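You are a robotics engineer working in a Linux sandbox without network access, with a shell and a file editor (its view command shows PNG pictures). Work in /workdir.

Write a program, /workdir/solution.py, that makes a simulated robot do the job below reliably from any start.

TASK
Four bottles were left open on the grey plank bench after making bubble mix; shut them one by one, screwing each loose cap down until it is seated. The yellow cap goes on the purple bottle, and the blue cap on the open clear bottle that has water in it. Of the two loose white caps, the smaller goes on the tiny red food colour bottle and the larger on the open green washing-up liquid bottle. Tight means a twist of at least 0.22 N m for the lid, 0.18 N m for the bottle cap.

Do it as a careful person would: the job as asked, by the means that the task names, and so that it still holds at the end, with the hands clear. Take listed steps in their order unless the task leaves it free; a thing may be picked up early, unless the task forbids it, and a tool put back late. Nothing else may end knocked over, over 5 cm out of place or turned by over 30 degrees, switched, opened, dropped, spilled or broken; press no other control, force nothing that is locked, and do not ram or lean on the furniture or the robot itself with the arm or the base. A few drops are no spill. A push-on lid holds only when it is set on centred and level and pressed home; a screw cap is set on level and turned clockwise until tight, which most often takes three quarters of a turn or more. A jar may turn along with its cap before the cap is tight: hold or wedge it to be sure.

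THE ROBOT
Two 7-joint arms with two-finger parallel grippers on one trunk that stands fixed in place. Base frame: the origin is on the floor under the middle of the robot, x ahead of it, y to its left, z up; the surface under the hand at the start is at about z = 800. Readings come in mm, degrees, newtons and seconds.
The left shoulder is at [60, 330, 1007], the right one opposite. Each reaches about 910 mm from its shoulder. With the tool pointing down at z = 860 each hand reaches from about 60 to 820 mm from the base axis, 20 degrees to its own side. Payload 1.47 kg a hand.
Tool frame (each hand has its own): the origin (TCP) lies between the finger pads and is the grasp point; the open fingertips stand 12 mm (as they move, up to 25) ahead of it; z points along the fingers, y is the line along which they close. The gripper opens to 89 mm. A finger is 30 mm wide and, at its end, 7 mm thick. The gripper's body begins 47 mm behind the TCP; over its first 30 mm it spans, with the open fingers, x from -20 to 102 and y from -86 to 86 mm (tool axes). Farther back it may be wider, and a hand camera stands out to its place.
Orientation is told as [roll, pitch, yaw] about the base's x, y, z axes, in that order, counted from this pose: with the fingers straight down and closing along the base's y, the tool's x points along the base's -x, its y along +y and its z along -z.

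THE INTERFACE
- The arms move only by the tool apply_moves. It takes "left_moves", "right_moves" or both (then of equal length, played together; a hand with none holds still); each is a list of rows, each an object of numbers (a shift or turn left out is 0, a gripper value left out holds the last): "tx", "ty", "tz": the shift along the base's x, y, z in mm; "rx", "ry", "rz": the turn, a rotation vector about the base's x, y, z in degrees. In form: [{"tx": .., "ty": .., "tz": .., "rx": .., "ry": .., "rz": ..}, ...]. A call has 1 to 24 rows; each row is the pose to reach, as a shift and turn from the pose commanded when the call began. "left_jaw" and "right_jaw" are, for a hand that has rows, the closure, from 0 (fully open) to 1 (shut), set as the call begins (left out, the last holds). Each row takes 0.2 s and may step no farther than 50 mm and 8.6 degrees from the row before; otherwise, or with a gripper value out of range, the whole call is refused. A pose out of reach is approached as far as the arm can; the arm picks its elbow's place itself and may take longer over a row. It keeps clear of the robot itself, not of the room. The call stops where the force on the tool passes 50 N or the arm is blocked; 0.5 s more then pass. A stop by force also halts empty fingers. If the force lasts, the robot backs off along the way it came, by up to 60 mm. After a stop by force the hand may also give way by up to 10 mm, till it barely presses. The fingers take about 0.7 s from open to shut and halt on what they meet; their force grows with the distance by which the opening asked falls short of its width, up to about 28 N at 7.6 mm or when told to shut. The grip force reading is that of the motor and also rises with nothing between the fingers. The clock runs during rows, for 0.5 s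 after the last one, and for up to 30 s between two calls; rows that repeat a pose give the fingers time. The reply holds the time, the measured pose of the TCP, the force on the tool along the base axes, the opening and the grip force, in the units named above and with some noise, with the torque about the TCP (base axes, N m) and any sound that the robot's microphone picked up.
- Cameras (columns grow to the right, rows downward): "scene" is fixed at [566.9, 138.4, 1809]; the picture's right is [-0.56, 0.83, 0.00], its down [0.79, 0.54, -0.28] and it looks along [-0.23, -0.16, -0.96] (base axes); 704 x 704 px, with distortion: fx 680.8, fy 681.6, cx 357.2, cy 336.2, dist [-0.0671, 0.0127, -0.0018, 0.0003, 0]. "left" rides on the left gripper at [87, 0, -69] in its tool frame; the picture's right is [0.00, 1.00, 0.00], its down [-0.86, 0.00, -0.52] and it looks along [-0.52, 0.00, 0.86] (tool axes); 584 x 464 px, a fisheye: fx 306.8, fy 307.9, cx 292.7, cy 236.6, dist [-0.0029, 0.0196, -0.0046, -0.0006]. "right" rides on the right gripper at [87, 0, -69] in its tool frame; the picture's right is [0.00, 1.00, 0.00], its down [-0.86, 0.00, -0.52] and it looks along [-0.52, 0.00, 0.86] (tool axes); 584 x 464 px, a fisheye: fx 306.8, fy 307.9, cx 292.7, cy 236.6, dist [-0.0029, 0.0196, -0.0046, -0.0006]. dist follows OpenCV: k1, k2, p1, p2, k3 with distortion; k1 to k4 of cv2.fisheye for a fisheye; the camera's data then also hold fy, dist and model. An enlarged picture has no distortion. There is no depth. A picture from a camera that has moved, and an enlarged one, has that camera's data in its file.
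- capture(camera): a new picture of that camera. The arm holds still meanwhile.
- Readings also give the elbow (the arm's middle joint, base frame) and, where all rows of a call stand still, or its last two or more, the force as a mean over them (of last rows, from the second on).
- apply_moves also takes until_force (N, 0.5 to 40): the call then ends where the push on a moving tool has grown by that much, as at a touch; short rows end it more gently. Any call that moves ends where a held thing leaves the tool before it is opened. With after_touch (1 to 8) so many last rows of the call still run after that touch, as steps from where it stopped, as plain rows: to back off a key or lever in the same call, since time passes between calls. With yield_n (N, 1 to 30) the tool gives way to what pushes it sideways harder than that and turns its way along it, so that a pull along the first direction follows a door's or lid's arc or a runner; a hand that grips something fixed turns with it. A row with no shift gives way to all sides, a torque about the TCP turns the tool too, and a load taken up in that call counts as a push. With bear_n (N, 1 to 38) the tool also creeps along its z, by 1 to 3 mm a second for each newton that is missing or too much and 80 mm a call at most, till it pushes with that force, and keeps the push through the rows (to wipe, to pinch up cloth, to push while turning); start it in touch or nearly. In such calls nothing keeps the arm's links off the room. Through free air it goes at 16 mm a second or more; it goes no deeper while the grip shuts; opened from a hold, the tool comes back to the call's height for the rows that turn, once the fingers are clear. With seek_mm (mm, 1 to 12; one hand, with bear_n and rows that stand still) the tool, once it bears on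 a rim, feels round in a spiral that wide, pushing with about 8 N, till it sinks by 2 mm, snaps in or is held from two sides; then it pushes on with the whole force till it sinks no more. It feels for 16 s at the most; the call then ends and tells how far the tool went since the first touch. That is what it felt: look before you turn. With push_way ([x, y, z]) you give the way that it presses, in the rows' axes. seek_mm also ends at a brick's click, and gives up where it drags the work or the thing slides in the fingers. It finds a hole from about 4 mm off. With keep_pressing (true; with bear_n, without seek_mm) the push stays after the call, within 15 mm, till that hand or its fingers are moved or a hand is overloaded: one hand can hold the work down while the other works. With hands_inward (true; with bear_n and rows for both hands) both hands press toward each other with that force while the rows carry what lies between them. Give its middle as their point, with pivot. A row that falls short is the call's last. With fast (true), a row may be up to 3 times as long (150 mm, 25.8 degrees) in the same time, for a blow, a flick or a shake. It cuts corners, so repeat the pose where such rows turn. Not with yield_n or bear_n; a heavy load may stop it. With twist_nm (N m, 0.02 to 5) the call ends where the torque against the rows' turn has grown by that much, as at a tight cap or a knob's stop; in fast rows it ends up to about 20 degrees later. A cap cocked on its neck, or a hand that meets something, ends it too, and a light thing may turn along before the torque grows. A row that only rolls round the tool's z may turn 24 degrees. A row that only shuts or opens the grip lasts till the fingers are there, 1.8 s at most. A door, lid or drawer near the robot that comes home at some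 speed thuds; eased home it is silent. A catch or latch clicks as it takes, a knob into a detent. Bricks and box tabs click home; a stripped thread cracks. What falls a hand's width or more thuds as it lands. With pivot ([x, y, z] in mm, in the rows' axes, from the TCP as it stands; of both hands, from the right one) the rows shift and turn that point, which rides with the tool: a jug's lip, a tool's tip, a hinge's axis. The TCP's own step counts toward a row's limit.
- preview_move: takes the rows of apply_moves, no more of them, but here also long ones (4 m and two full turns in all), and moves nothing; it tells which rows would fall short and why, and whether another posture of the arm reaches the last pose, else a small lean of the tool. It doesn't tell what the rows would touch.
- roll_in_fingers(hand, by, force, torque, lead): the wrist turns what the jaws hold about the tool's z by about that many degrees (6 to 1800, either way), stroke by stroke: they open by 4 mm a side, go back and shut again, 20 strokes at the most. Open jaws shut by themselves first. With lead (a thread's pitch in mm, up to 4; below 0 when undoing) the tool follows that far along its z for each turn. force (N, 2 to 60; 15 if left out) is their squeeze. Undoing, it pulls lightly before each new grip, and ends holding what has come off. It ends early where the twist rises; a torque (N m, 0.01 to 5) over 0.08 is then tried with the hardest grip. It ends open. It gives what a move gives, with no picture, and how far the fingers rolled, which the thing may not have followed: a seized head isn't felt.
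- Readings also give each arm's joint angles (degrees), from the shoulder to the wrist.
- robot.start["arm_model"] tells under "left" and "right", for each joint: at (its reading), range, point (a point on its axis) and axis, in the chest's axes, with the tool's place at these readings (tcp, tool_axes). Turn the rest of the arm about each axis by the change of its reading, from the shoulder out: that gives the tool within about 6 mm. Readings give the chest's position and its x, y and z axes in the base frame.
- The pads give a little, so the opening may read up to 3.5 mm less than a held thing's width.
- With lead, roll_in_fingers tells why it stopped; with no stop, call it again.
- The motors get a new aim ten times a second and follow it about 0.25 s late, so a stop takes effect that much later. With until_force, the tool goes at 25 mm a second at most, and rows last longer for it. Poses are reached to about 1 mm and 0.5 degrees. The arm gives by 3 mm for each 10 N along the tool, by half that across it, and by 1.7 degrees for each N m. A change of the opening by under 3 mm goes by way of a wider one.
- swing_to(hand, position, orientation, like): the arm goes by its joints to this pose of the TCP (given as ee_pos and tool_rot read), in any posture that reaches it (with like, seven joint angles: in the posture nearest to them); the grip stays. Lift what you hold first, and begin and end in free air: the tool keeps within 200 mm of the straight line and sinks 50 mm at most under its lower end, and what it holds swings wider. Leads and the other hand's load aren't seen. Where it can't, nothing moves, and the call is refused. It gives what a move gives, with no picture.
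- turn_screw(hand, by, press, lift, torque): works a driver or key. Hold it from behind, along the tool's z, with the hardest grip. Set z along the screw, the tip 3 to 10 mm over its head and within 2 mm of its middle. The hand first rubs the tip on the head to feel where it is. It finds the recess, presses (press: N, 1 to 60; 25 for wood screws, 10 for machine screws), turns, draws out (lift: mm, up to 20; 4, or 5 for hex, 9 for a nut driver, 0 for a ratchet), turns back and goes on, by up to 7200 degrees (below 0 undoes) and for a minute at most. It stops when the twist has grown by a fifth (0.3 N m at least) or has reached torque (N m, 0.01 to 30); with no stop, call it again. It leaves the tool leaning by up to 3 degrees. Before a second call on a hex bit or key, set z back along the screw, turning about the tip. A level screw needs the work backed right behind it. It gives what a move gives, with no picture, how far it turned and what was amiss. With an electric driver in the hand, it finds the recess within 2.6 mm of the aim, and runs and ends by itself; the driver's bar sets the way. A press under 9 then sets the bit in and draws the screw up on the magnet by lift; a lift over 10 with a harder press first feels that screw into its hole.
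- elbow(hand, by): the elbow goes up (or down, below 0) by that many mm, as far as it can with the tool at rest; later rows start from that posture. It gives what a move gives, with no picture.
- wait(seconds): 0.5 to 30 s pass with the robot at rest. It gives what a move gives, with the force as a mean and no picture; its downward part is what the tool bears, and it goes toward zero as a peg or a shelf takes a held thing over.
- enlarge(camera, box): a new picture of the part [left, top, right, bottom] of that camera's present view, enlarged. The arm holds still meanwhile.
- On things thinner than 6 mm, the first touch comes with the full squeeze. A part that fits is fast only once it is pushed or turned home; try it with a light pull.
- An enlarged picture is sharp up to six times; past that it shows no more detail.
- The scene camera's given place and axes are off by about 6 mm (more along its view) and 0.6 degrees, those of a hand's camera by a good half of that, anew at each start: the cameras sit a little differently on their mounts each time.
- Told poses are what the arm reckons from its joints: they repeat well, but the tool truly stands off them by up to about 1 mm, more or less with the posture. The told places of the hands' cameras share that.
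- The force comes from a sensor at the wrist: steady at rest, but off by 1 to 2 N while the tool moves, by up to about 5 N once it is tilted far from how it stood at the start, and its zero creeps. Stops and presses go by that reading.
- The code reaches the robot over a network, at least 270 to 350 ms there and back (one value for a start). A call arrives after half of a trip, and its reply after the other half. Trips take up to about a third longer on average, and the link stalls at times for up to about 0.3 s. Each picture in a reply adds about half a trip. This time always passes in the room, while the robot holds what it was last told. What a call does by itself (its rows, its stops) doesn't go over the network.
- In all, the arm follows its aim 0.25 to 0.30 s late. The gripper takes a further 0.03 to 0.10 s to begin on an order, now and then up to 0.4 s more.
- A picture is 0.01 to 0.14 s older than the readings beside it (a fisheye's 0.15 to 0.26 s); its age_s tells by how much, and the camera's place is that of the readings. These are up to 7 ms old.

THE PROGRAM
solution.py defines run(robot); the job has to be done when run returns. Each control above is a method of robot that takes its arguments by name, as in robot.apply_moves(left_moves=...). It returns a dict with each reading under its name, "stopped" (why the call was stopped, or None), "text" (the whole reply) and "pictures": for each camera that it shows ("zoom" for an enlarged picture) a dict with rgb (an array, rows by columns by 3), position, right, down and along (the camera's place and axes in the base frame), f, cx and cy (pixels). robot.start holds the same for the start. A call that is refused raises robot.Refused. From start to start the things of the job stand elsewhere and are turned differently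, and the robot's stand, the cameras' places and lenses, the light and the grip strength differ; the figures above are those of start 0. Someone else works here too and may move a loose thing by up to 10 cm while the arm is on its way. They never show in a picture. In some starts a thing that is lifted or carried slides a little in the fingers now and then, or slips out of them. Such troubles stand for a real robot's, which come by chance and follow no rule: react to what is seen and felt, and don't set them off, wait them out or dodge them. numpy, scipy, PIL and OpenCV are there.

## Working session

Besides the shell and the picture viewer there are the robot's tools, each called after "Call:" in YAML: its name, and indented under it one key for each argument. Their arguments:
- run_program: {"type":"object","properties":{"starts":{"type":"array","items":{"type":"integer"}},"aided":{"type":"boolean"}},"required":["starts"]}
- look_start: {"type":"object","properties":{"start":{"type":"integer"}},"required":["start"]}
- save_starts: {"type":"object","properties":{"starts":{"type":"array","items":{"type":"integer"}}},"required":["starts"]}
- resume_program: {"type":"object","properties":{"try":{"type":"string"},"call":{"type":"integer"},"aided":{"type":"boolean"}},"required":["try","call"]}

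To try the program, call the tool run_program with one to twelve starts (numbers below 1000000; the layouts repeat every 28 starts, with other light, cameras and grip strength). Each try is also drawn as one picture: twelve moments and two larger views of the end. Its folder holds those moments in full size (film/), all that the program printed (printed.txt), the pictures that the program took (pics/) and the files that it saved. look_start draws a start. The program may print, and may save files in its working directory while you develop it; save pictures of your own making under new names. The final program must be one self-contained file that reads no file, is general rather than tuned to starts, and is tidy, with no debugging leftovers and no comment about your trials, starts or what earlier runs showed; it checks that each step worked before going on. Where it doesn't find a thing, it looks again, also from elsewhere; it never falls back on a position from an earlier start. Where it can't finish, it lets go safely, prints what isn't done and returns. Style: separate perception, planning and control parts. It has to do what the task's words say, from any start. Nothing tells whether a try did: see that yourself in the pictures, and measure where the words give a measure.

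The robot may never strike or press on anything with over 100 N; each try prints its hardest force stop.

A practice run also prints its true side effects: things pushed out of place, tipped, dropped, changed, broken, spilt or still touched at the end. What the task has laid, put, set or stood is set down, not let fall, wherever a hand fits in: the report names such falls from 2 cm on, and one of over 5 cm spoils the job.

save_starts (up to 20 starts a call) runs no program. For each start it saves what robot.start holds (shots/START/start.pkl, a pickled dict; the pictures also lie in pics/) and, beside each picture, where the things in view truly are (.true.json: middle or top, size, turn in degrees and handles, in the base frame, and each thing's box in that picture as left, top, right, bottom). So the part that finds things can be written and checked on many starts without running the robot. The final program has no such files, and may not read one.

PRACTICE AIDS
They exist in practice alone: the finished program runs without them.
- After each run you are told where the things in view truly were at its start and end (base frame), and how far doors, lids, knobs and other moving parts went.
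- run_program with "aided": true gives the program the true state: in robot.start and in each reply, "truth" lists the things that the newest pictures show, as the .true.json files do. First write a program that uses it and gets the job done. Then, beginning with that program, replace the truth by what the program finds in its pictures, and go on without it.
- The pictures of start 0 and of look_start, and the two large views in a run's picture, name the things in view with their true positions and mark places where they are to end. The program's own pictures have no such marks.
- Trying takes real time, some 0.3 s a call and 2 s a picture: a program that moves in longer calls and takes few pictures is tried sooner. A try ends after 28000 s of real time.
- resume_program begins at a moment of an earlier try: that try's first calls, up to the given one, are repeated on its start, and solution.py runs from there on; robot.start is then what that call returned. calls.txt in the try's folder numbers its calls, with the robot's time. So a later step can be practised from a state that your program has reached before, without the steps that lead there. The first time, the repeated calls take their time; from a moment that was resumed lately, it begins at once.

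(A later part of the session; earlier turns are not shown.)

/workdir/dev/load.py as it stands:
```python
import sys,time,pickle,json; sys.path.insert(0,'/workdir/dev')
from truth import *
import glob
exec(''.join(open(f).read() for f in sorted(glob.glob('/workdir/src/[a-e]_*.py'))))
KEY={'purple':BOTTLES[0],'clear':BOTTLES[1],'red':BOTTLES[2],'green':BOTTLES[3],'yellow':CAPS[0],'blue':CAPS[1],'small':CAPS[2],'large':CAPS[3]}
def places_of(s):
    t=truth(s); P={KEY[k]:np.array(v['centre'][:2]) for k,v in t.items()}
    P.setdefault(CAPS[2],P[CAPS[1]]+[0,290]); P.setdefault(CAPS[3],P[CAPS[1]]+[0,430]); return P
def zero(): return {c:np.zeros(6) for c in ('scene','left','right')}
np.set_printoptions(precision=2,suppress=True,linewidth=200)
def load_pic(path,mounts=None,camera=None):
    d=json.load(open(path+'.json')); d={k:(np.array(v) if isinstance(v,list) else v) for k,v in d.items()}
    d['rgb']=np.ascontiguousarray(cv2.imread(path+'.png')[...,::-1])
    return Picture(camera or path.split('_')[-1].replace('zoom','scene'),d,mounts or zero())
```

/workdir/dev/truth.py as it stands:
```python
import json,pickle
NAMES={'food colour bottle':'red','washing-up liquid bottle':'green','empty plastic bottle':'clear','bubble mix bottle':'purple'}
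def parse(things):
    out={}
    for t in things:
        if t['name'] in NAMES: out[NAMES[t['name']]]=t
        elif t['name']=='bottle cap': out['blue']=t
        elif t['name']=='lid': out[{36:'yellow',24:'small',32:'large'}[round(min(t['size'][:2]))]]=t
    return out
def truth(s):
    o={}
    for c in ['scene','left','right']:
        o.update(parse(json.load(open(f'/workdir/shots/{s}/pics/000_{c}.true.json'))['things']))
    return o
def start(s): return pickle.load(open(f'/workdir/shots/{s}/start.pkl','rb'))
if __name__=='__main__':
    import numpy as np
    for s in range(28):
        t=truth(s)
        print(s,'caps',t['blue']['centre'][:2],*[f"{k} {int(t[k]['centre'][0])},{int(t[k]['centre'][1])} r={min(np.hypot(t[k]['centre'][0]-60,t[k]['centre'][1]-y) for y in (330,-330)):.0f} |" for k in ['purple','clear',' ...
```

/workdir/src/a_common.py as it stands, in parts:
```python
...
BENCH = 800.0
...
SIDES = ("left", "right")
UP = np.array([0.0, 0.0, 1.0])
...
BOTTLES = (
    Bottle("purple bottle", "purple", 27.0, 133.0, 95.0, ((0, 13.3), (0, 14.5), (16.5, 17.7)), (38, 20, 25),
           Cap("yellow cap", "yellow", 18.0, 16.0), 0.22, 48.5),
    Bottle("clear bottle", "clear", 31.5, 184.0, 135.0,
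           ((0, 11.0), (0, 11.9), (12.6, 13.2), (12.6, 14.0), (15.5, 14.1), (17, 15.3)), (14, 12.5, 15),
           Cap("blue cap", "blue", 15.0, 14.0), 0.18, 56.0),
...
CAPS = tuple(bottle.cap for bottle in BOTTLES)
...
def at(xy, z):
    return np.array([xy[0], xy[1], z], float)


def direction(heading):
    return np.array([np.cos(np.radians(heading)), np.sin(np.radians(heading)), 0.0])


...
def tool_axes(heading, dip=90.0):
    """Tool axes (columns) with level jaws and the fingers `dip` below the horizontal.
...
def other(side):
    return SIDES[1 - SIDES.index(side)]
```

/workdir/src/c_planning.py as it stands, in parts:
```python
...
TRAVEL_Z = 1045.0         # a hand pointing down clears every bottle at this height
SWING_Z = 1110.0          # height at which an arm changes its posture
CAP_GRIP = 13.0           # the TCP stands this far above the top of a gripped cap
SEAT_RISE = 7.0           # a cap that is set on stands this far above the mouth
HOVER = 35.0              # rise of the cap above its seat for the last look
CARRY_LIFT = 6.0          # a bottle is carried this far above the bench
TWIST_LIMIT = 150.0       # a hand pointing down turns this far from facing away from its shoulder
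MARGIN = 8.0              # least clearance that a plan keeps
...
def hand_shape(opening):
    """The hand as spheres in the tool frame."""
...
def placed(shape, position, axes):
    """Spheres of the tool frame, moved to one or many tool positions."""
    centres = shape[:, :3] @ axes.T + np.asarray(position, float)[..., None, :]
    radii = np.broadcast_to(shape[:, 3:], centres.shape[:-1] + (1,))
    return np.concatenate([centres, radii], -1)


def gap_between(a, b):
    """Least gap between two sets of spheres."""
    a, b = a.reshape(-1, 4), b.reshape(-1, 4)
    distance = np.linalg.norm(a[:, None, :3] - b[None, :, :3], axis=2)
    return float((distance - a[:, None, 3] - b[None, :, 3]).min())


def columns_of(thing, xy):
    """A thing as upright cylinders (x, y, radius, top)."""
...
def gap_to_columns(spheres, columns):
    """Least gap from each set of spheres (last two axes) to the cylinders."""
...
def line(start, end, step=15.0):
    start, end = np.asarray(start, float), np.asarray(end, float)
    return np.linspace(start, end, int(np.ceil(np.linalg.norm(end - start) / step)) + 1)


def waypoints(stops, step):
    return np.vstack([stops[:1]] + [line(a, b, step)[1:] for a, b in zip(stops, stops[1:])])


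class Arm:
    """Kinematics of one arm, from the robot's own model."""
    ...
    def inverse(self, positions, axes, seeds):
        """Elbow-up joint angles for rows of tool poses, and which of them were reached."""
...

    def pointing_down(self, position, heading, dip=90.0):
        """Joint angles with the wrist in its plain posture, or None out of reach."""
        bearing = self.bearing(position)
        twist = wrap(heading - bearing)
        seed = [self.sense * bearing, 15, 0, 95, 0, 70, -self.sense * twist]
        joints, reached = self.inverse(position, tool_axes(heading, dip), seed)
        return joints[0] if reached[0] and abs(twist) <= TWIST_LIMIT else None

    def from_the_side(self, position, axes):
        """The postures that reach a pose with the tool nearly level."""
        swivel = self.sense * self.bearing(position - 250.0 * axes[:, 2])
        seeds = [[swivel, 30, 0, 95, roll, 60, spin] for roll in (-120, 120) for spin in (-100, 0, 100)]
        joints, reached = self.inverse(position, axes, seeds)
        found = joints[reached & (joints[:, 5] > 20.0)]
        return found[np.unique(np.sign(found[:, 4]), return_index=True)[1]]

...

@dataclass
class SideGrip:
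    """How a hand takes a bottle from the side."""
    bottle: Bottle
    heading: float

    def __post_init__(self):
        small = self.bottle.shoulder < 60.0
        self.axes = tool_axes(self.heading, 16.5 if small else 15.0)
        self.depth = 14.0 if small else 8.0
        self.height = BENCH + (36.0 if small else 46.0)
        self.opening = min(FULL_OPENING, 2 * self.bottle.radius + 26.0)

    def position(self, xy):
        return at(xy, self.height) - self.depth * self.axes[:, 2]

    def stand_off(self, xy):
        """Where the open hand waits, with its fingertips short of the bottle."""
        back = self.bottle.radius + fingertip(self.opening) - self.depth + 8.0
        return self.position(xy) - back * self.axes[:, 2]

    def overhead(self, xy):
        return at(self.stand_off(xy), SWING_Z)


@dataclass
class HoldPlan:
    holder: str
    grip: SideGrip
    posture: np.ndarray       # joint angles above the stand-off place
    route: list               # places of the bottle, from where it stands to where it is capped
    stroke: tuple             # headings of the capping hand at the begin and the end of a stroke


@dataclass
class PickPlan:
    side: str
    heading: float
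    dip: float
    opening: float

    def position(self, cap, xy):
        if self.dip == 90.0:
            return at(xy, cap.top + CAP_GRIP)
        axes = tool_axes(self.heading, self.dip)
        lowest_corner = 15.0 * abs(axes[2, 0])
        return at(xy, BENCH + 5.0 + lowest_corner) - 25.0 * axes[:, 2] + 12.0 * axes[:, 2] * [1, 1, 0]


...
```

Call:
run_program:
  starts: [2,3,4,5,6,7]
  aided: true

```text
start 2: the program ran to its end; ended at 43 s after 30 calls; force stops 0; side effects: none; picture: runs/017_start2/film.png
truly, at the start (base frame, mm): food colour bottle middle [574.0, 210.0, 836.0], turned -22.0 degrees; washing-up liquid bottle middle [652.0, 35.0, 881.0], turned 17.0 degrees; empty plastic bottle middle [498.0, -18.0, 892.0], turned 136.0 degrees; bubble mix bottle middle [492.0, -239.0, 866.0], turned 69.0 degrees; lid middle [390.0, 200.0, 808.0], turned -90.0 degrees; bottle cap middle [390.0, -230.0, 807.0], turned -90.0 degrees; lid middle [390.0, 60.0, 808.0], turned -90.0 degrees; lid middle [390.0, -90.0, 808.0], turned -90.0 degrees
truly, at the end (base frame, mm): food colour bottle middle [574.0, 210.0, 836.0], turned -22.0 degrees; washing-up liquid bottle middle [652.0, 35.0, 881.0], turned 17.0 degrees; empty plastic bottle middle [498.0, -18.0, 892.0], turned 136.0 degrees; bubble mix bottle middle [492.0, -239.0, 866.0], turned 69.0 degrees; lid middle [390.0, 200.0, 808.0], turned -90.0 degrees; lid middle [390.0, -90.0, 808.0], turned -90.0 degrees; lid middle [390.0, 60.0, 808.0], turned -90.0 degrees; bottle cap middle [390.0, -230.0, 807.0], turned -90.0 degrees; shallow bowl middle [760.0, -220.0, 822.0], turned -90.0 degrees
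staged [-0.1  0.  -0.5] [-0.1 -0.2  0.1] [ 0.1  0.  -0.6] [ 0.2  0.8 -0.3] [ 0.2 -1.1 -0.4] [-0.6  0.4 -0.9] [   0.     0.  -119.9]
staged [0.  0.2 1. ] [-0.2  0.   0.4] [-0.2  0.   0.7] [-0.2 -0.1  0.6] [0.  0.5 0.7] [ 0.1 -0.4  0.9] [   0.     0.1 -120.4]
small [-0.5  0.5  0.4] [-0.5  0.5  0.4] [0.  0.5 0.3] [-0.5  0.5  0.4] [-0.2  0.6  0.3] [-0.5  0.4  0.2] [0.1 0.4 0.2] [-0.7  0.6  0.3] [-0.7  0.   0.2] [-0.5  0.7  0.3] [-0.5  0.1  0.3] [-0.5  0.6  0.3] [-0.5  1.1  0.3] [-0.5  0.6  0.4]
1798051003.9329278 44.6606547832489 42.6

start 3: the program ran to its end; ended at 43 s after 29 calls; force stops 0; side effects: none; picture: runs/017_start3/film.png
truly, at the start (base frame, mm): food colour bottle middle [782.0, 219.0, 836.0], turned 152.0 degrees; washing-up liquid bottle middle [771.0, 92.0, 881.0], turned 137.0 degrees; empty plastic bottle middle [604.0, -40.0, 892.0], turned 32.0 degrees; bubble mix bottle middle [594.0, -275.0, 866.0], turned -19.0 degrees; bottle cap middle [490.0, -180.0, 807.0], turned -90.0 degrees; lid middle [490.0, -40.0, 808.0], turned -90.0 degrees; lid middle [490.0, 110.0, 808.0], turned -90.0 degrees; lid middle [490.0, 250.0, 808.0], turned -90.0 degrees
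truly, at the end (base frame, mm): food colour bottle middle [782.0, 219.0, 836.0], turned 152.0 degrees; washing-up liquid bottle middle [771.0, 92.0, 881.0], turned 137.0 degrees; empty plastic bottle middle [604.0, -40.0, 892.0], turned 32.0 degrees; bubble mix bottle middle [594.0, -275.0, 866.0], turned -19.0 degrees; lid middle [490.0, -40.0, 808.0], turned -90.0 degrees; bottle cap middle [490.0, -180.0, 807.0], turned -90.0 degrees; lid middle [490.0, 110.0, 808.0], turned -90.0 degrees; lid middle [490.0, 250.0, 808.0], turned -90.0 degrees; shallow bowl middle [860.0, -170.0, 822.0], turned -90.0 degrees
staged [-0.4  0.6 -0.2] [ 0.4 -0.2  0.1] [ 0.4 -0.2  0.2] [-0.8  0.3  0.1] [ 0.8 -0.8 -0.1] [-0.6  0.1  0.3] [   0.     0.4 -120.3]
staged [ 0.3  0.8 -0.3] [-0.4 -0.5 -0.1] [ 1.   0.6 -0.5] [-0.2 -0.3 -0.4] [ 0.  -0.1  0.3] [ 0.2 -0.2 -0.1] [  -0.1   -0.2 -119.8]
small [-0.1  0.1  0. ] [-0.1  0.1  0. ] [0.5 0.4 0. ] [0.  0.3 0.1] [0.5 0.7 0.2] [0.1 0.5 0.2] [0.6 0.6 0.1] [0.  0.1 0.2] [ 0.  -0.3  0.1] [0.  0.2 0.2] [-0.1 -0.3  0.3] [0.  0.2 0.3] [0.  0.7 0.3] [0.1 0.2 0.2]
1798051003.9326837 44.82812476158142 42.9

start 4: the program ran to its end; ended at 41 s after 29 calls; force stops 0; side effects: none; picture: runs/017_start4/film.png
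truly, at the start (base frame, mm): food colour bottle middle [659.0, 131.0, 836.0], turned 142.0 degrees; washing-up liquid bottle middle [516.0, -54.0, 881.0], turned -76.0 degrees; empty plastic bottle middle [653.0, -75.0, 892.0], turned -94.0 degrees; bubble mix bottle middle [630.0, -244.0, 866.0], turned -26.0 degrees; lid middle [440.0, 150.0, 808.0], turned -90.0 degrees; lid middle [440.0, -140.0, 808.0], turned -90.0 degrees; lid middle [440.0, 10.0, 808.0], turned -90.0 degrees; bottle cap middle [440.0, -280.0, 807.0], turned -90.0 degrees
truly, at the end (base frame, mm): food colour bottle middle [659.0, 131.0, 836.0], turned 142.0 degrees; washing-up liquid bottle middle [516.0, -54.0, 881.0], turned -76.0 degrees; empty plastic bottle middle [653.0, -75.0, 892.0], turned -94.0 degrees; bubble mix bottle middle [630.0, -244.0, 866.0], turned -26.0 degrees; lid middle [440.0, 150.0, 808.0], turned -90.0 degrees; lid middle [440.0, -140.0, 808.0], turned -90.0 degrees; lid middle [440.0, 10.0, 808.0], turned -90.0 degrees; bottle cap middle [440.0, -280.0, 807.0], turned -90.0 degrees; shallow bowl middle [810.0, -270.0, 822.0], turned -90.0 degrees
staged [-1.2 -0.1  0. ] [ 0.8  0.2 -0.2] [-0.5  0.   0.1] [ 0.5  0.8 -0.6] [-0.4 -0.2 -0.3] [-0.1 -0.6 -0.2] [   0.1    0.4 -120.2]
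staged [-0.1 -0.3  0.1] [-0.7  0.5 -0.3] [ 0.9 -0.2 -0.5] [-0.9  0.1 -0.4] [ 0.9 -0.1  0.2] [-0.3  0.1  0.1] [   0.4    0.  -119.8]
small [0.  0.6 1.1] [0.  0.6 1.1] [-0.5  0.6  1.1] [0.4 0.4 1.2] [-0.2  0.4  1.2] [0.3 0.4 1.2] [0.8 0.4 1.2] [-0.1  0.6  1.2] [-0.1  0.1  1.2] [0.3 1.  1. ] [0.3 0.5 1. ] [0.3 1.  1. ] [-0.1  0.1  1.2] [-0.1  0.6  1.2]
1798051061.583906 44.41826248168945 40.9

start 5: the program ran to its end; ended at 40 s after 29 calls; force stops 0; side effects: none; picture: runs/017_start5/film.png
truly, at the start (base frame, mm): food colour bottle middle [721.0, 170.0, 836.0], turned 70.0 degrees; washing-up liquid bottle middle [716.0, 48.0, 881.0], turned 102.0 degrees; empty plastic bottle middle [577.0, -131.0, 892.0], turned -53.0 degrees; bubble mix bottle middle [591.0, -308.0, 866.0], turned -41.0 degrees; bottle cap middle [490.0, -230.0, 807.0], turned -90.0 degrees; lid middle [490.0, -90.0, 808.0], turned -90.0 degrees; lid middle [490.0, 200.0, 808.0], turned -90.0 degrees; lid middle [490.0, 60.0, 808.0], turned -90.0 degrees
truly, at the end (base frame, mm): food colour bottle middle [721.0, 170.0, 836.0], turned 70.0 degrees; washing-up liquid bottle middle [716.0, 48.0, 881.0], turned 102.0 degrees; empty plastic bottle middle [577.0, -131.0, 892.0], turned -53.0 degrees; bubble mix bottle middle [591.0, -308.0, 866.0], turned -41.0 degrees; lid middle [490.0, -90.0, 808.0], turned -90.0 degrees; lid middle [490.0, 60.0, 808.0], turned -90.0 degrees; bottle cap middle [490.0, -230.0, 807.0], turned -90.0 degrees; lid middle [490.0, 200.0, 808.0], turned -90.0 degrees; shallow bowl middle [860.0, -220.0, 822.0], turned -90.0 degrees
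staged [-0.7  1.1 -0.3] [ 0.5  0.  -0.1] [ 0.  -0.6 -0.5] [-0.1  1.   0.4] [ 0.  -0.7 -0.1] [-0.3  0.  -0.4] [   0.1   -0.1 -119.8]
staged [ 0.7 -0.3  0.6] [-0.5  0.5  0.1] [ 0.5 -0.5  0.4] [-0.4  0.   0.1] [0.6 0.5 0.6] [-0.4 -0.3  0.3] [   0.2    0.1 -119.7]
small [ 0.1  0.  -0.4] [ 0.1  0.  -0.4] [-0.4  0.  -0.4] [-0.3 -0.5 -0.4] [-0.1  0.3 -0.4] [ 0.4  0.3 -0.3] [-0.5  0.  -0.3] [ 0.1  0.  -0.3] [ 0.1 -0.5 -0.3] [-0.1  0.7 -0.4] [-0.1  0.1 -0.4] [-0.1  0.6 -0.4] [ 0.1 -0.5 -0.3] [ 0.1  0.1 -0.3]
1798051005.4223187 43.09279417991638 40.0

start 6: the program ran to its end; ended at 42 s after 29 calls; force stops 0; side effects: none; picture: runs/017_start6/film.png
truly, at the start (base frame, mm): food colour bottle middle [740.0, 220.0, 836.0], turned 71.0 degrees; washing-up liquid bottle middle [727.0, -9.0, 881.0], turned -30.0 degrees; empty plastic bottle middle [634.0, -68.0, 892.0], turned 93.0 degrees; bubble mix bottle middle [672.0, -266.0, 866.0], turned -75.0 degrees; bottle cap middle [440.0, -230.0, 807.0], turned -90.0 degrees; lid middle [440.0, -90.0, 808.0], turned -90.0 degrees
truly, at the end (base frame, mm): food colour bottle middle [740.0, 220.0, 836.0], turned 71.0 degrees; washing-up liquid bottle middle [727.0, -9.0, 881.0], turned -30.0 degrees; empty plastic bottle middle [634.0, -68.0, 892.0], turned 93.0 degrees; bubble mix bottle middle [672.0, -266.0, 866.0], turned -75.0 degrees; lid middle [440.0, -90.0, 808.0], turned -90.0 degrees; lid middle [440.0, 60.0, 808.0], turned -90.0 degrees; bottle cap middle [440.0, -230.0, 807.0], turned -90.0 degrees; shallow bowl middle [810.0, -220.0, 822.0], turned -90.0 degrees; lid middle [440.0, 200.0, 808.0], turned -90.0 degrees
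staged [-0.4  0.8 -0.4] [ 0.  -0.5  0.3] [-0.4  0.4  0. ] [ 0.4  0.3 -0.2] [-0.1 -0.3 -0.2] [ 0.4 -0.6  0. ] [   0.     0.  -119.9]
staged [-0.4 -0.6  0.2] [ 0.2  0.3 -0.2] [0.1 0.2 0.4] [0.2 0.4 0.7] [-0.1 -0.9  0.2] [-0.5  0.7 -0.2] [  -0.1    0.  -119.9]
small [-0.3  0.1  0.9] [-0.3  0.1  0.9] [ 0.  -0.5  0.6] [-0.6 -0.4  0.7] [0.5 0.2 0.7] [0.1 0.5 0.8] [ 0.2 -0.4  0.8] [-0.3  0.1  0.8] [-0.3 -0.4  0.8] [-0.1 -0.1  0.7] [-0.1 -0.6  0.8] [-0.1 -0.1  0.8] [-0.1  0.5  0.8] [-0.2  0.   0.7]
1798051006.035476 42.58604621887207 41.5

start 7: the program ran to its end; ended at 42 s after 29 calls; force stops 0; side effects: none; picture: runs/017_start7/film.png
truly, at the start (base frame, mm): food colour bottle middle [570.0, 84.0, 836.0], turned -112.0 degrees; washing-up liquid bottle middle [700.0, 34.0, 881.0], turned -42.0 degrees; empty plastic bottle middle [638.0, -80.0, 892.0], turned 159.0 degrees; bubble mix bottle middle [576.0, -269.0, 866.0], turned -150.0 degrees; lid middle [440.0, 150.0, 808.0], turned -90.0 degrees; lid middle [440.0, 10.0, 808.0], turned -90.0 degrees; lid middle [440.0, -140.0, 808.0], turned -90.0 degrees; bottle cap middle [440.0, -280.0, 807.0], turned -90.0 degrees
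truly, at the end (base frame, mm): food colour bottle middle [570.0, 84.0, 836.0], turned -112.0 degrees; washing-up liquid bottle middle [700.0, 34.0, 881.0], turned -42.0 degrees; empty plastic bottle middle [638.0, -80.0, 892.0], turned 159.0 degrees; bubble mix bottle middle [576.0, -269.0, 866.0], turned -150.0 degrees; lid middle [440.0, -140.0, 808.0], turned -90.0 degrees; lid middle [440.0, 10.0, 808.0], turned -90.0 degrees; lid middle [440.0, 150.0, 808.0], turned -90.0 degrees; bottle cap middle [440.0, -280.0, 807.0], turned -90.0 degrees; shallow bowl middle [810.0, -270.0, 822.0], turned -90.0 degrees
staged [ 0.1  0.3 -0.2] [ 0.   0.5 -0.3] [-0.8 -0.5 -0.1] [0.7 0.2 0. ] [-0.1  0.4 -0.1] [ 0.1 -0.4  0.1] [  -0.1   -0.1 -119.9]
staged [-0.7 -0.3 -0.2] [ 0.5 -0.4 -0.7] [ 0.   0.3 -0.6] [ 0.1  0.  -0.3] [0.4 0.  0. ] [-0.1  0.4  0.2] [   0.3   -0.3 -119.9]
small [-0.6  0.5  0.2] [-0.6  0.5  0.2] [-0.5  1.2  0.2] [-0.4  0.5  0.3] [0.2 1.2 0.3] [-0.2  0.4  0.1] [0.3 0.4 0.2] [0.2 1.3 0.3] [0.2 0.8 0.3] [0.2 0.3 0.3] [-0.8  0.2  0. ] [-0.8  0.7  0. ] [0.1 0.6 0.1] [0.  1.1 0.1]
1798051056.5317237 41.003225326538086 41.5
```

```bash
cd /workdir && python - <<'E'
s=open('/workdir/src/c_planning.py').read()
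a=s.index('@dataclass\nclass HoldPlan')
s=s[:a]+'''@dataclass
class HoldPlan:
    holder: str
    grip: SideGrip
    route: list               # places of the bottle, from where it stands to where it is wanted
    posture: np.ndarray       # joint angles above the stand-off place
    body: np.ndarray          # the holding arm and hand at the end of the route, as spheres
    stroke: tuple = None      # headings of the capping hand at the begin and the end of a stroke


@dataclass
class PickPlan:
    side: str
    heading: float
    opening: float


class Planner:
    """Chooses grips and places that keep both arms clear of everything on the bench."""

    def __init__(self, start):
        self.arms = {side: Arm(start, side) for side in SIDES}
        self.clutter = []

    def rest(self, side):
        """A place beside the work where a hand hides nothing from the scene camera."""
        shoulder = self.arms[side].shoulder
        return np.array([shoulder[0] + 270.0, shoulder[1] * 1.45, SWING_Z])

    def obstacles(self, places, without=()):
        columns = [c for thing, xy in places.items() if thing not in without for c in columns_of(thing, xy)]
        return np.array(columns + self.clutter).reshape(-1, 4)

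    # ---- caps --------------------------------------------------------------------------

    def pick(self, side, cap, places, hold=None):
        """The roomiest way for this hand to take a cap from the bench or set it there, or None."""
        arm, xy, opening = self.arms[side], places[cap], 2 * cap.radius + 20.0
        low = at(xy, cap.top + CAP_GRIP)
        if hold:
            places = {**places, hold.grip.bottle: hold.route[-1]}
            if not self.passage(side, [self.rest(side), xy, hold.route[-1]], hold.body):
                return None
        columns, shape, options = self.obstacles(places, without=(cap,)), hand_shape(opening), []
        for twist in np.arange(-TWIST_LIMIT, TWIST_LIMIT + 1, 10.0):
            heading = arm.bearing(xy) + twist
            path = placed(shape, line(low, at(xy, TRAVEL_Z), 20.0), tool_axes(heading))
            gap = gap_to_columns(path, columns).min()
            if hold:
                gap = min(gap, gap_between(path, hold.body) - MARGIN)
            if gap > MARGIN:
                options.append((min(gap, 30.0) - 0.02 * abs(twist), heading))
        if not options:
            return None
        heading = max(options)[1]
        postures = [arm.pointing_down(p, heading) for p in (low, at(xy, TRAVEL_Z))]
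        if any(q is None for q in postures) or gap_to_columns(arm.links(postures[0]), columns) < MARGIN:
            return None
        if hold and gap_between(arm.links(postures[0]), hold.body) < 3 * MARGIN:
            return None
        return PickPlan(side, heading, opening)

    def passage(self, side, stops, body):
        """Whether a hand that points down gets past the other arm at travelling height."""
        arm = self.arms[side]
        for xy in waypoints(np.array([stop[:2] for stop in stops]), 70.0):
            joints = arm.pointing_down(at(xy, TRAVEL_Z), arm.bearing(xy))
            if joints is None:
                return False
            hand = np.array([[*xy, TRAVEL_Z + 10.0, 45.0], [*xy, TRAVEL_Z + 110.0, 112.0]])
            if gap_between(np.vstack([arm.links(joints)[0], hand]), body) < MARGIN:
                return False
        return True

    def relay(self, cap, places, hold):
        """A hand and a free place to move a cap to, so that the capping hand gets at it; or None."""
        columns = self.obstacles(places, without=(cap,))
        swept = np.vstack([hold.grip.swept(hold.route), hold.body])
        spots = [xy for xy in self.bench_spots(places)
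                 if gap_to_columns(np.array([[*xy, BENCH, 45.0]]), columns) > 0
                 and gap_between(np.array([*xy, cap.top, cap.radius]), swept) > 3 * MARGIN]
        spots.sort(key=lambda xy: np.linalg.norm(xy - places[cap]))
        movers = [side for side in SIDES if self.pick(side, cap, places)]
        for xy in spots if movers else ():
            moved = {**places, cap: xy}
            if self.pick(other(hold.holder), cap, moved, hold):
                for side in movers:
                    if self.pick(side, cap, moved):
                        return side, xy
        return None

    @staticmethod
    def bench_spots(places):
        """Places within the span of the things of the job, where there surely is bench."""
        low, high = np.min(list(places.values()), 0), np.max(list(places.values()), 0)
        return [np.array([x, y]) for x in np.arange(low[0], high[0] + 1, 45.0)
                for y in np.arange(low[1] - 45.0, high[1] + 46.0, 45.0)]

    # ---- bottles -----------------------------------------------------------------------

    def capping(self, bottle, places):
        """How to hold a bottle while it is capped, and where to move its cap first, if at all; or None."""
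        awkward = []
        for hold in self.holds(bottle, places):
            if bottle.cap not in places or self.pick(other(hold.holder), bottle.cap, places, hold):
                return hold, None
            if all((hold.holder, hold.grip.heading) != (h.holder, h.grip.heading) for h in awkward):
                awkward.append(hold)
            if len(awkward) == 8:
                break
        for hold in awkward:
            relay = self.relay(bottle.cap, places, hold)
            if relay:
                return hold, relay
        return None

    def holds(self, bottle, places):
        """Ways to hold a bottle where the other hand can turn its cap, the most promising first."""
        xy, cap = places[bottle], bottle.cap
        columns = self.obstacles(places, without=(bottle,))
        near_edge = min(place[0] for place in places.values())
        unfit = {side: cap in places and not self.pick(other(side), cap, places) for side in SIDES}
        options = []
        for grip, gap in self.grips(bottle, xy, columns):
            for route, length, room in self.routes(grip, xy, columns):
                for holder in SIDES:
                    reach = np.linalg.norm(route[-1] - self.arms[other(holder)].shoulder[:2])
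                    if reach < 700.0 and min(stop[0] for stop in route) >= near_edge:
                        slant = abs(grip.heading - self.arms[holder].bearing(xy))
                        cost = (length + 40.0 * (length > 0) + 120.0 * unfit[holder] + 0.5 * slant
                                + 8.0 * max(0.0, 28.0 - min(gap, room)) + 0.7 * max(0.0, reach - 630.0))
                        options.append((cost, holder, grip, route))
        for hold in self.reachable(options, columns):
            hold.stroke = self.stroke(hold, self.obstacles(places, without=(bottle, cap)))
            if hold.stroke:
                yield hold

    @staticmethod
    def grips(bottle, xy, columns):
        """The side grips that the open hand has room for, each with its least gap."""
        for heading in np.arange(-96.0, 97.0, 6.0):
            grip = SideGrip(bottle, heading)
            gap = gap_to_columns(grip.swept([xy]), columns)
            if gap > MARGIN:
                yield grip, gap

    @staticmethod
    def routes(grip, xy, columns):
        """Free ways (stops, length, least gap) to carry a bottle without turning the hand."""
        pitch, cells = 25.0, 12
        ahead, aside = direction(grip.heading)[:2], direction(grip.heading + 90.0)[:2]
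        steps = pitch * np.arange(-cells, cells + 1)
        grid = xy + steps[:, None, None] * ahead + steps[None, :, None] * aside
        room = np.array([gap_to_columns(grip.loaded(row), columns) for row in grid])
        middle = np.array([cells, cells])
        yield [xy], 0.0, np.inf
        least = min(MARGIN + 4.0, room[cells, cells])
        for goal in np.argwhere(room > 2 * MARGIN):
            for corners in ([], [[goal[0], cells]], [[cells, goal[1]]]):
                stops = np.array([middle, *corners, goal])
                lengths = np.linalg.norm(np.diff(stops, axis=0), axis=1)
                gap = room[tuple(np.rint(waypoints(stops, 0.5)).astype(int).T)].min()
                if lengths.all() and gap >= least:
                    yield list(grid[tuple(stops.T)]), pitch * lengths.sum(), gap
                    break

    def reachable(self, options, columns):
        """Those options (cost, hand, grip, route) that the arm can follow, the cheapest first."""
        postures = {}
        for _, holder, grip, route in sorted(options, key=lambda option: option[0]):
            key = holder, grip.heading
            if key not in postures:
                postures[key] = self.way_in(holder, grip, route[0], columns)
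            if postures[key] is None:
                continue
            above, gripping = postures[key]
            path = np.array([grip.position(place) for place in waypoints(route, 40.0)])
            joints = self.follow(holder, path, grip.axes, gripping, columns)
            if joints is not None:
                hand = placed(hand_shape(2 * grip.bottle.radius), path[-1], grip.axes)
                yield HoldPlan(holder, grip, route, above, np.vstack([self.arms[holder].links(joints[-1])[0], hand]))

    def follow(self, side, positions, axes, seed, columns):
        """Joint angles along a path if the arm's links stay clear all the way, else None."""
        arm = self.arms[side]
        joints, reached = arm.inverse(positions, axes, seed)
        if not reached.all() or (joints[:, 5] < 15.0).any() or np.abs(np.diff(joints, axis=0)).max(initial=0) > 30:
            return None
        links = arm.links(joints)
        above_bench = (links[..., 2] - links[..., 3]).min() - BENCH
        idle = self.arms[other(side)].shoulder
        trunk = np.array([[idle[0], idle[1], 80.0, idle[2] + 300.0], [-100.0, 0.0, 60.0, 2500.0]])
        gap = min(above_bench, gap_to_columns(links, np.vstack([columns, trunk])).min())
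        return joints if gap > 2 * MARGIN else None

    def way_in(self, side, grip, xy, columns):
        """Joint angles above the bottle and at the grip, or None."""
        path = np.vstack([line(grip.overhead(xy), grip.stand_off(xy), 40.0), grip.position(xy)])
        for seed in self.arms[side].from_the_side(grip.position(xy), grip.axes):
            joints = self.follow(side, path, grip.axes, seed, columns)
            if joints is not None:
                return joints[0], joints[-1]
        return None

    def stroke(self, hold, columns):
        """The widest clockwise stroke that the capping hand has room for, or None."""
        bottle, xy, side = hold.grip.bottle, hold.route[-1], other(hold.holder)
        arm, seat = self.arms[side], at(xy, bottle.top + SEAT_RISE + CAP_GRIP)
        bearing = arm.bearing(xy)
        postures = [arm.pointing_down(p, bearing) for p in (seat, at(xy, max(bottle.top + LOOK_RISE, TRAVEL_Z)))]
        if any(q is None for q in postures) or gap_between(arm.links(np.array(postures)), hold.body) < 3 * MARGIN:
            return None
        shape, best, run = hand_shape(2 * bottle.cap.radius + 10.0), [], []
        for heading in bearing + np.arange(TWIST_LIMIT, -TWIST_LIMIT - 1, -10.0):
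            hand = placed(shape, line(seat - 4.0 * UP, at(xy, TRAVEL_Z), 25.0), tool_axes(heading))
            free = (gap_to_columns(hand, columns).min() > MARGIN and gap_between(hand[0], hold.body) > 4.0
                    and gap_between(hand[0], hold.body[hold.body[:, 3] > 40.0]) > 2 * MARGIN)
            run = run + [heading] if free else []
            best = max(best, run, key=len)
        if len(best) < 6 or not self.passage(side, [self.rest(side), xy], hold.body):
            return None
        spare = max(0, len(best) - 19) // 2
        return best[spare], best[-1 - spare]
'''
s=s.replace('''        return at(self.stand_off(xy), SWING_Z)
''','''        return at(self.stand_off(xy), SWING_Z)

    def loaded(self, places):
        """The hand with the bottle in it as spheres, for each of these places."""
        hand = placed(hand_shape(2 * self.bottle.radius), self.position([0, 0]), self.axes)
        load = np.vstack([hand, [0, 0, BENCH, self.bottle.radius + 3.0]])
        return load + np.pad(places, ((0, 0), (0, 2)))[:, None]

    def swept(self, route):
        """The room that the hand takes up on its way in and along a route, as spheres."""
        xy = route[0]
        way_in = waypoints(np.array([self.overhead(xy), self.stand_off(xy), self.position(xy)]), 15.0)
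        parts = [placed(hand_shape(self.opening), way_in, self.axes), self.loaded(waypoints(route, 20.0))[1:]]
        return np.vstack([part.reshape(-1, 4) for part in parts])
''')
s=s.replace("HOVER = 35.0              # rise of the cap above its seat for the last look","LOOK_RISE = 82.0          # from this far above a mouth, the hand's camera sees it past the held cap")
s=s.replace("def pointing_down(self, position, heading, dip=90.0):","def pointing_down(self, position, heading):").replace("self.inverse(position, tool_axes(heading, dip), seed)","self.inverse(position, tool_axes(heading), seed)")
open('/workdir/src/c_planning.py','w').write(s)
E
cat > dev/plan_test.py <<'E'
exec(open('/workdir/dev/load.py').read())
def clutter_of(P):
    b=P[CAPS[1]]
    return [(b[0]+x,b[1]+y,r,800+h) for x,y,r,h in [(370,10,72,46),(330,-130,50,14),(220,-320,60,32),(340,630,33,170),(215,730,32,24),(510,480,35,200)]]
if __name__=='__main__':
  np.set_printoptions(precision=0)
  pl=Planner(start(0))
  for s in eval(sys.argv[1]):
    P=places_of(s); out=[]; pl.clutter=clutter_of(P)
    for b in BOTTLES:
        t=time.time(); r=pl.capping(b,P)
        if r is None: out.append(f'{b.colour} NONE {time.time()-t:.1f}s'); continue
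        p,rel=r
        out.append(f"{b.colour[0]} {p.holder[0].upper()}{p.grip.heading:4.0f} mv{np.linalg.norm(np.diff(p.route,axis=0),axis=1).sum():4.0f} st{p.stroke[0]-p.stroke[1]:4.0f} {'REL%s%.0f'%(rel[0][0],np.linalg.norm(rel[1]-P[b.cap])) if rel else '   '} {time.time()-t:.0f}s")
        del P[b.cap]
    print(s,' | '.join(out),flush=True)
E
export OMP_NUM_THREADS=1; (python dev/plan_test.py 'range(14)' > /tmp/a.txt &  python dev/plan_test.py 'range(14,28)' > /tmp/b.txt; wait; cat /tmp/a.txt /tmp/b.txt)
```

```text
0 p L  -6 mv  50 st 180     4s | c L -30 mv   0 st 180     1s | r L -90 mv 150 st  80     2s | g R  24 mv   0 st 180     2s
1 p R  96 mv 135 st 180     11s | clear NONE 0.4s | r R  66 mv   0 st  90 RELl136 5s | g R  12 mv   0 st 180     1s
2 p R  72 mv  71 st 180     3s | c L -66 mv   0 st 180     2s | r R -18 mv  79 st  90     8s | g R  96 mv  35 st 180     1s
3 p L   0 mv   0 st 180     3s | c L -18 mv   0 st 180     2s | r L  12 mv 350 st  90 RELl160 4s | g R  -6 mv 125 st 180     2s
4 p L  -6 mv 150 st 180     20s | c L -72 mv  75 st 180     0s | r R   0 mv   0 st  90 RELl181 6s | g R  54 mv   0 st 180     3s
5 p L  -6 mv   0 st 180     2s | c L -54 mv   0 st 180     2s | r R  -6 mv 125 st  90     12s | g R  12 mv  71 st 180     1s
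6 p L -12 mv 177 st 180     12s | c L -18 mv   0 st 180     2s | r R  12 mv 230 st  90     10s | g L -66 mv 175 st 180 RELl151 7s
7 p L -66 mv   0 st 180 RELr190 21s | c L -18 mv   0 st 180     1s | r R  54 mv   0 st 100 RELl193 6s | g L -72 mv 300 st 180 RELl104 1s
8 p L   6 mv 112 st 180     10s | c L -18 mv   0 st 180     1s | r R -24 mv 103 st 100     4s | g R  18 mv   0 st 180     1s
9 p L -30 mv   0 st 180 RELr201 6s | c L  -6 mv   0 st 180     1s | red NONE 31.3s | g R  66 mv   0 st 180     2s
10 p L -30 mv   0 st 180 RELr190 3s | c L -18 mv  25 st 180     1s | r R  -6 mv 127 st  90     19s | g R  54 mv   0 st 180     2s
11 p L  -6 mv 146 st 180     9s | c L  42 mv  25 st 180 RELr122 6s | r L -72 mv 125 st  50     11s | g R  12 mv   0 st 180     2s
12 p L -24 mv   0 st 180 RELr190 3s | c L -12 mv  56 st 180     2s | red NONE 1.1s | g R  78 mv   0 st 180     1s
13 p L  12 mv   0 st 180     2s | c L   0 mv   0 st 180     1s | red NONE 4.3s | g R  60 mv   0 st 180     2s
14 p R  54 mv  56 st 180     5s | c L -18 mv   0 st 180     1s | r R  54 mv   0 st  80     2s | g L -78 mv 325 st 180 RELl166 1s
15 p L -12 mv  71 st 180     3s | c L -24 mv   0 st 180     1s | r R  54 mv   0 st  90 RELl172 5s | g R -24 mv 100 st 180     4s
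16 p L -24 mv   0 st 180 RELr190 22s | c L -18 mv  71 st 180     2s | r R   0 mv   0 st  90     4s | g R  54 mv   0 st 180     1s
17 p L  18 mv   0 st 180     3s | clear NONE 9.9s | r R  -6 mv  90 st  90     6s | g R -24 mv  25 st 180     1s
18 p R  60 mv 158 st 180     3s | c L -30 mv   0 st 180     2s | r L -66 mv   0 st  90     2s | g L -96 mv   0 st 180 RELl154 3s
19 p R  60 mv  50 st 180     6s | c L -12 mv  35 st 180     2s | r R  24 mv   0 st  90     4s | g R  66 mv   0 st 180     2s
20 p R  78 mv 177 st 180     6s | c L -24 mv   0 st 180     2s | r R -24 mv   0 st  90     3s | g L -60 mv   0 st 180 RELl155 8s
21 p L  12 mv   0 st 180     3s | c L -48 mv  56 st 180     2s | r R  72 mv  35 st 100     10s | g R  -6 mv 177 st 180     1s
22 p R  66 mv 100 st 180     2s | c L -54 mv   0 st 180     1s | r L -90 mv  35 st  60     2s | g L  42 mv  79 st 180 RELl421 2s
23 p L   6 mv 112 st 180     13s | clear NONE 0.1s | r R  -6 mv 160 st  90     19s | g R -12 mv  25 st 180     2s
24 p R  72 mv 301 st 180 RELl206 5s | c L   6 mv 152 st 180     2s | r R  72 mv 127 st  90     12s | g R -12 mv 182 st 180     9s
25 purple NONE 9.4s | c L -18 mv   0 st 180     3s | r R  -6 mv 103 st  90     5s | g R  24 mv   0 st 180     1s
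26 p L  12 mv  75 st 180     4s | c L -24 mv   0 st 180     2s | r R  24 mv   0 st 100 RELl181 4s | g R -18 mv 100 st 180     3s
27 p L   0 mv 103 st 180     19s | c L -54 mv   0 st 180     2s | r R  78 mv   0 st  90 RELl180 12s | g R  18 mv  35 st 180     2s
```

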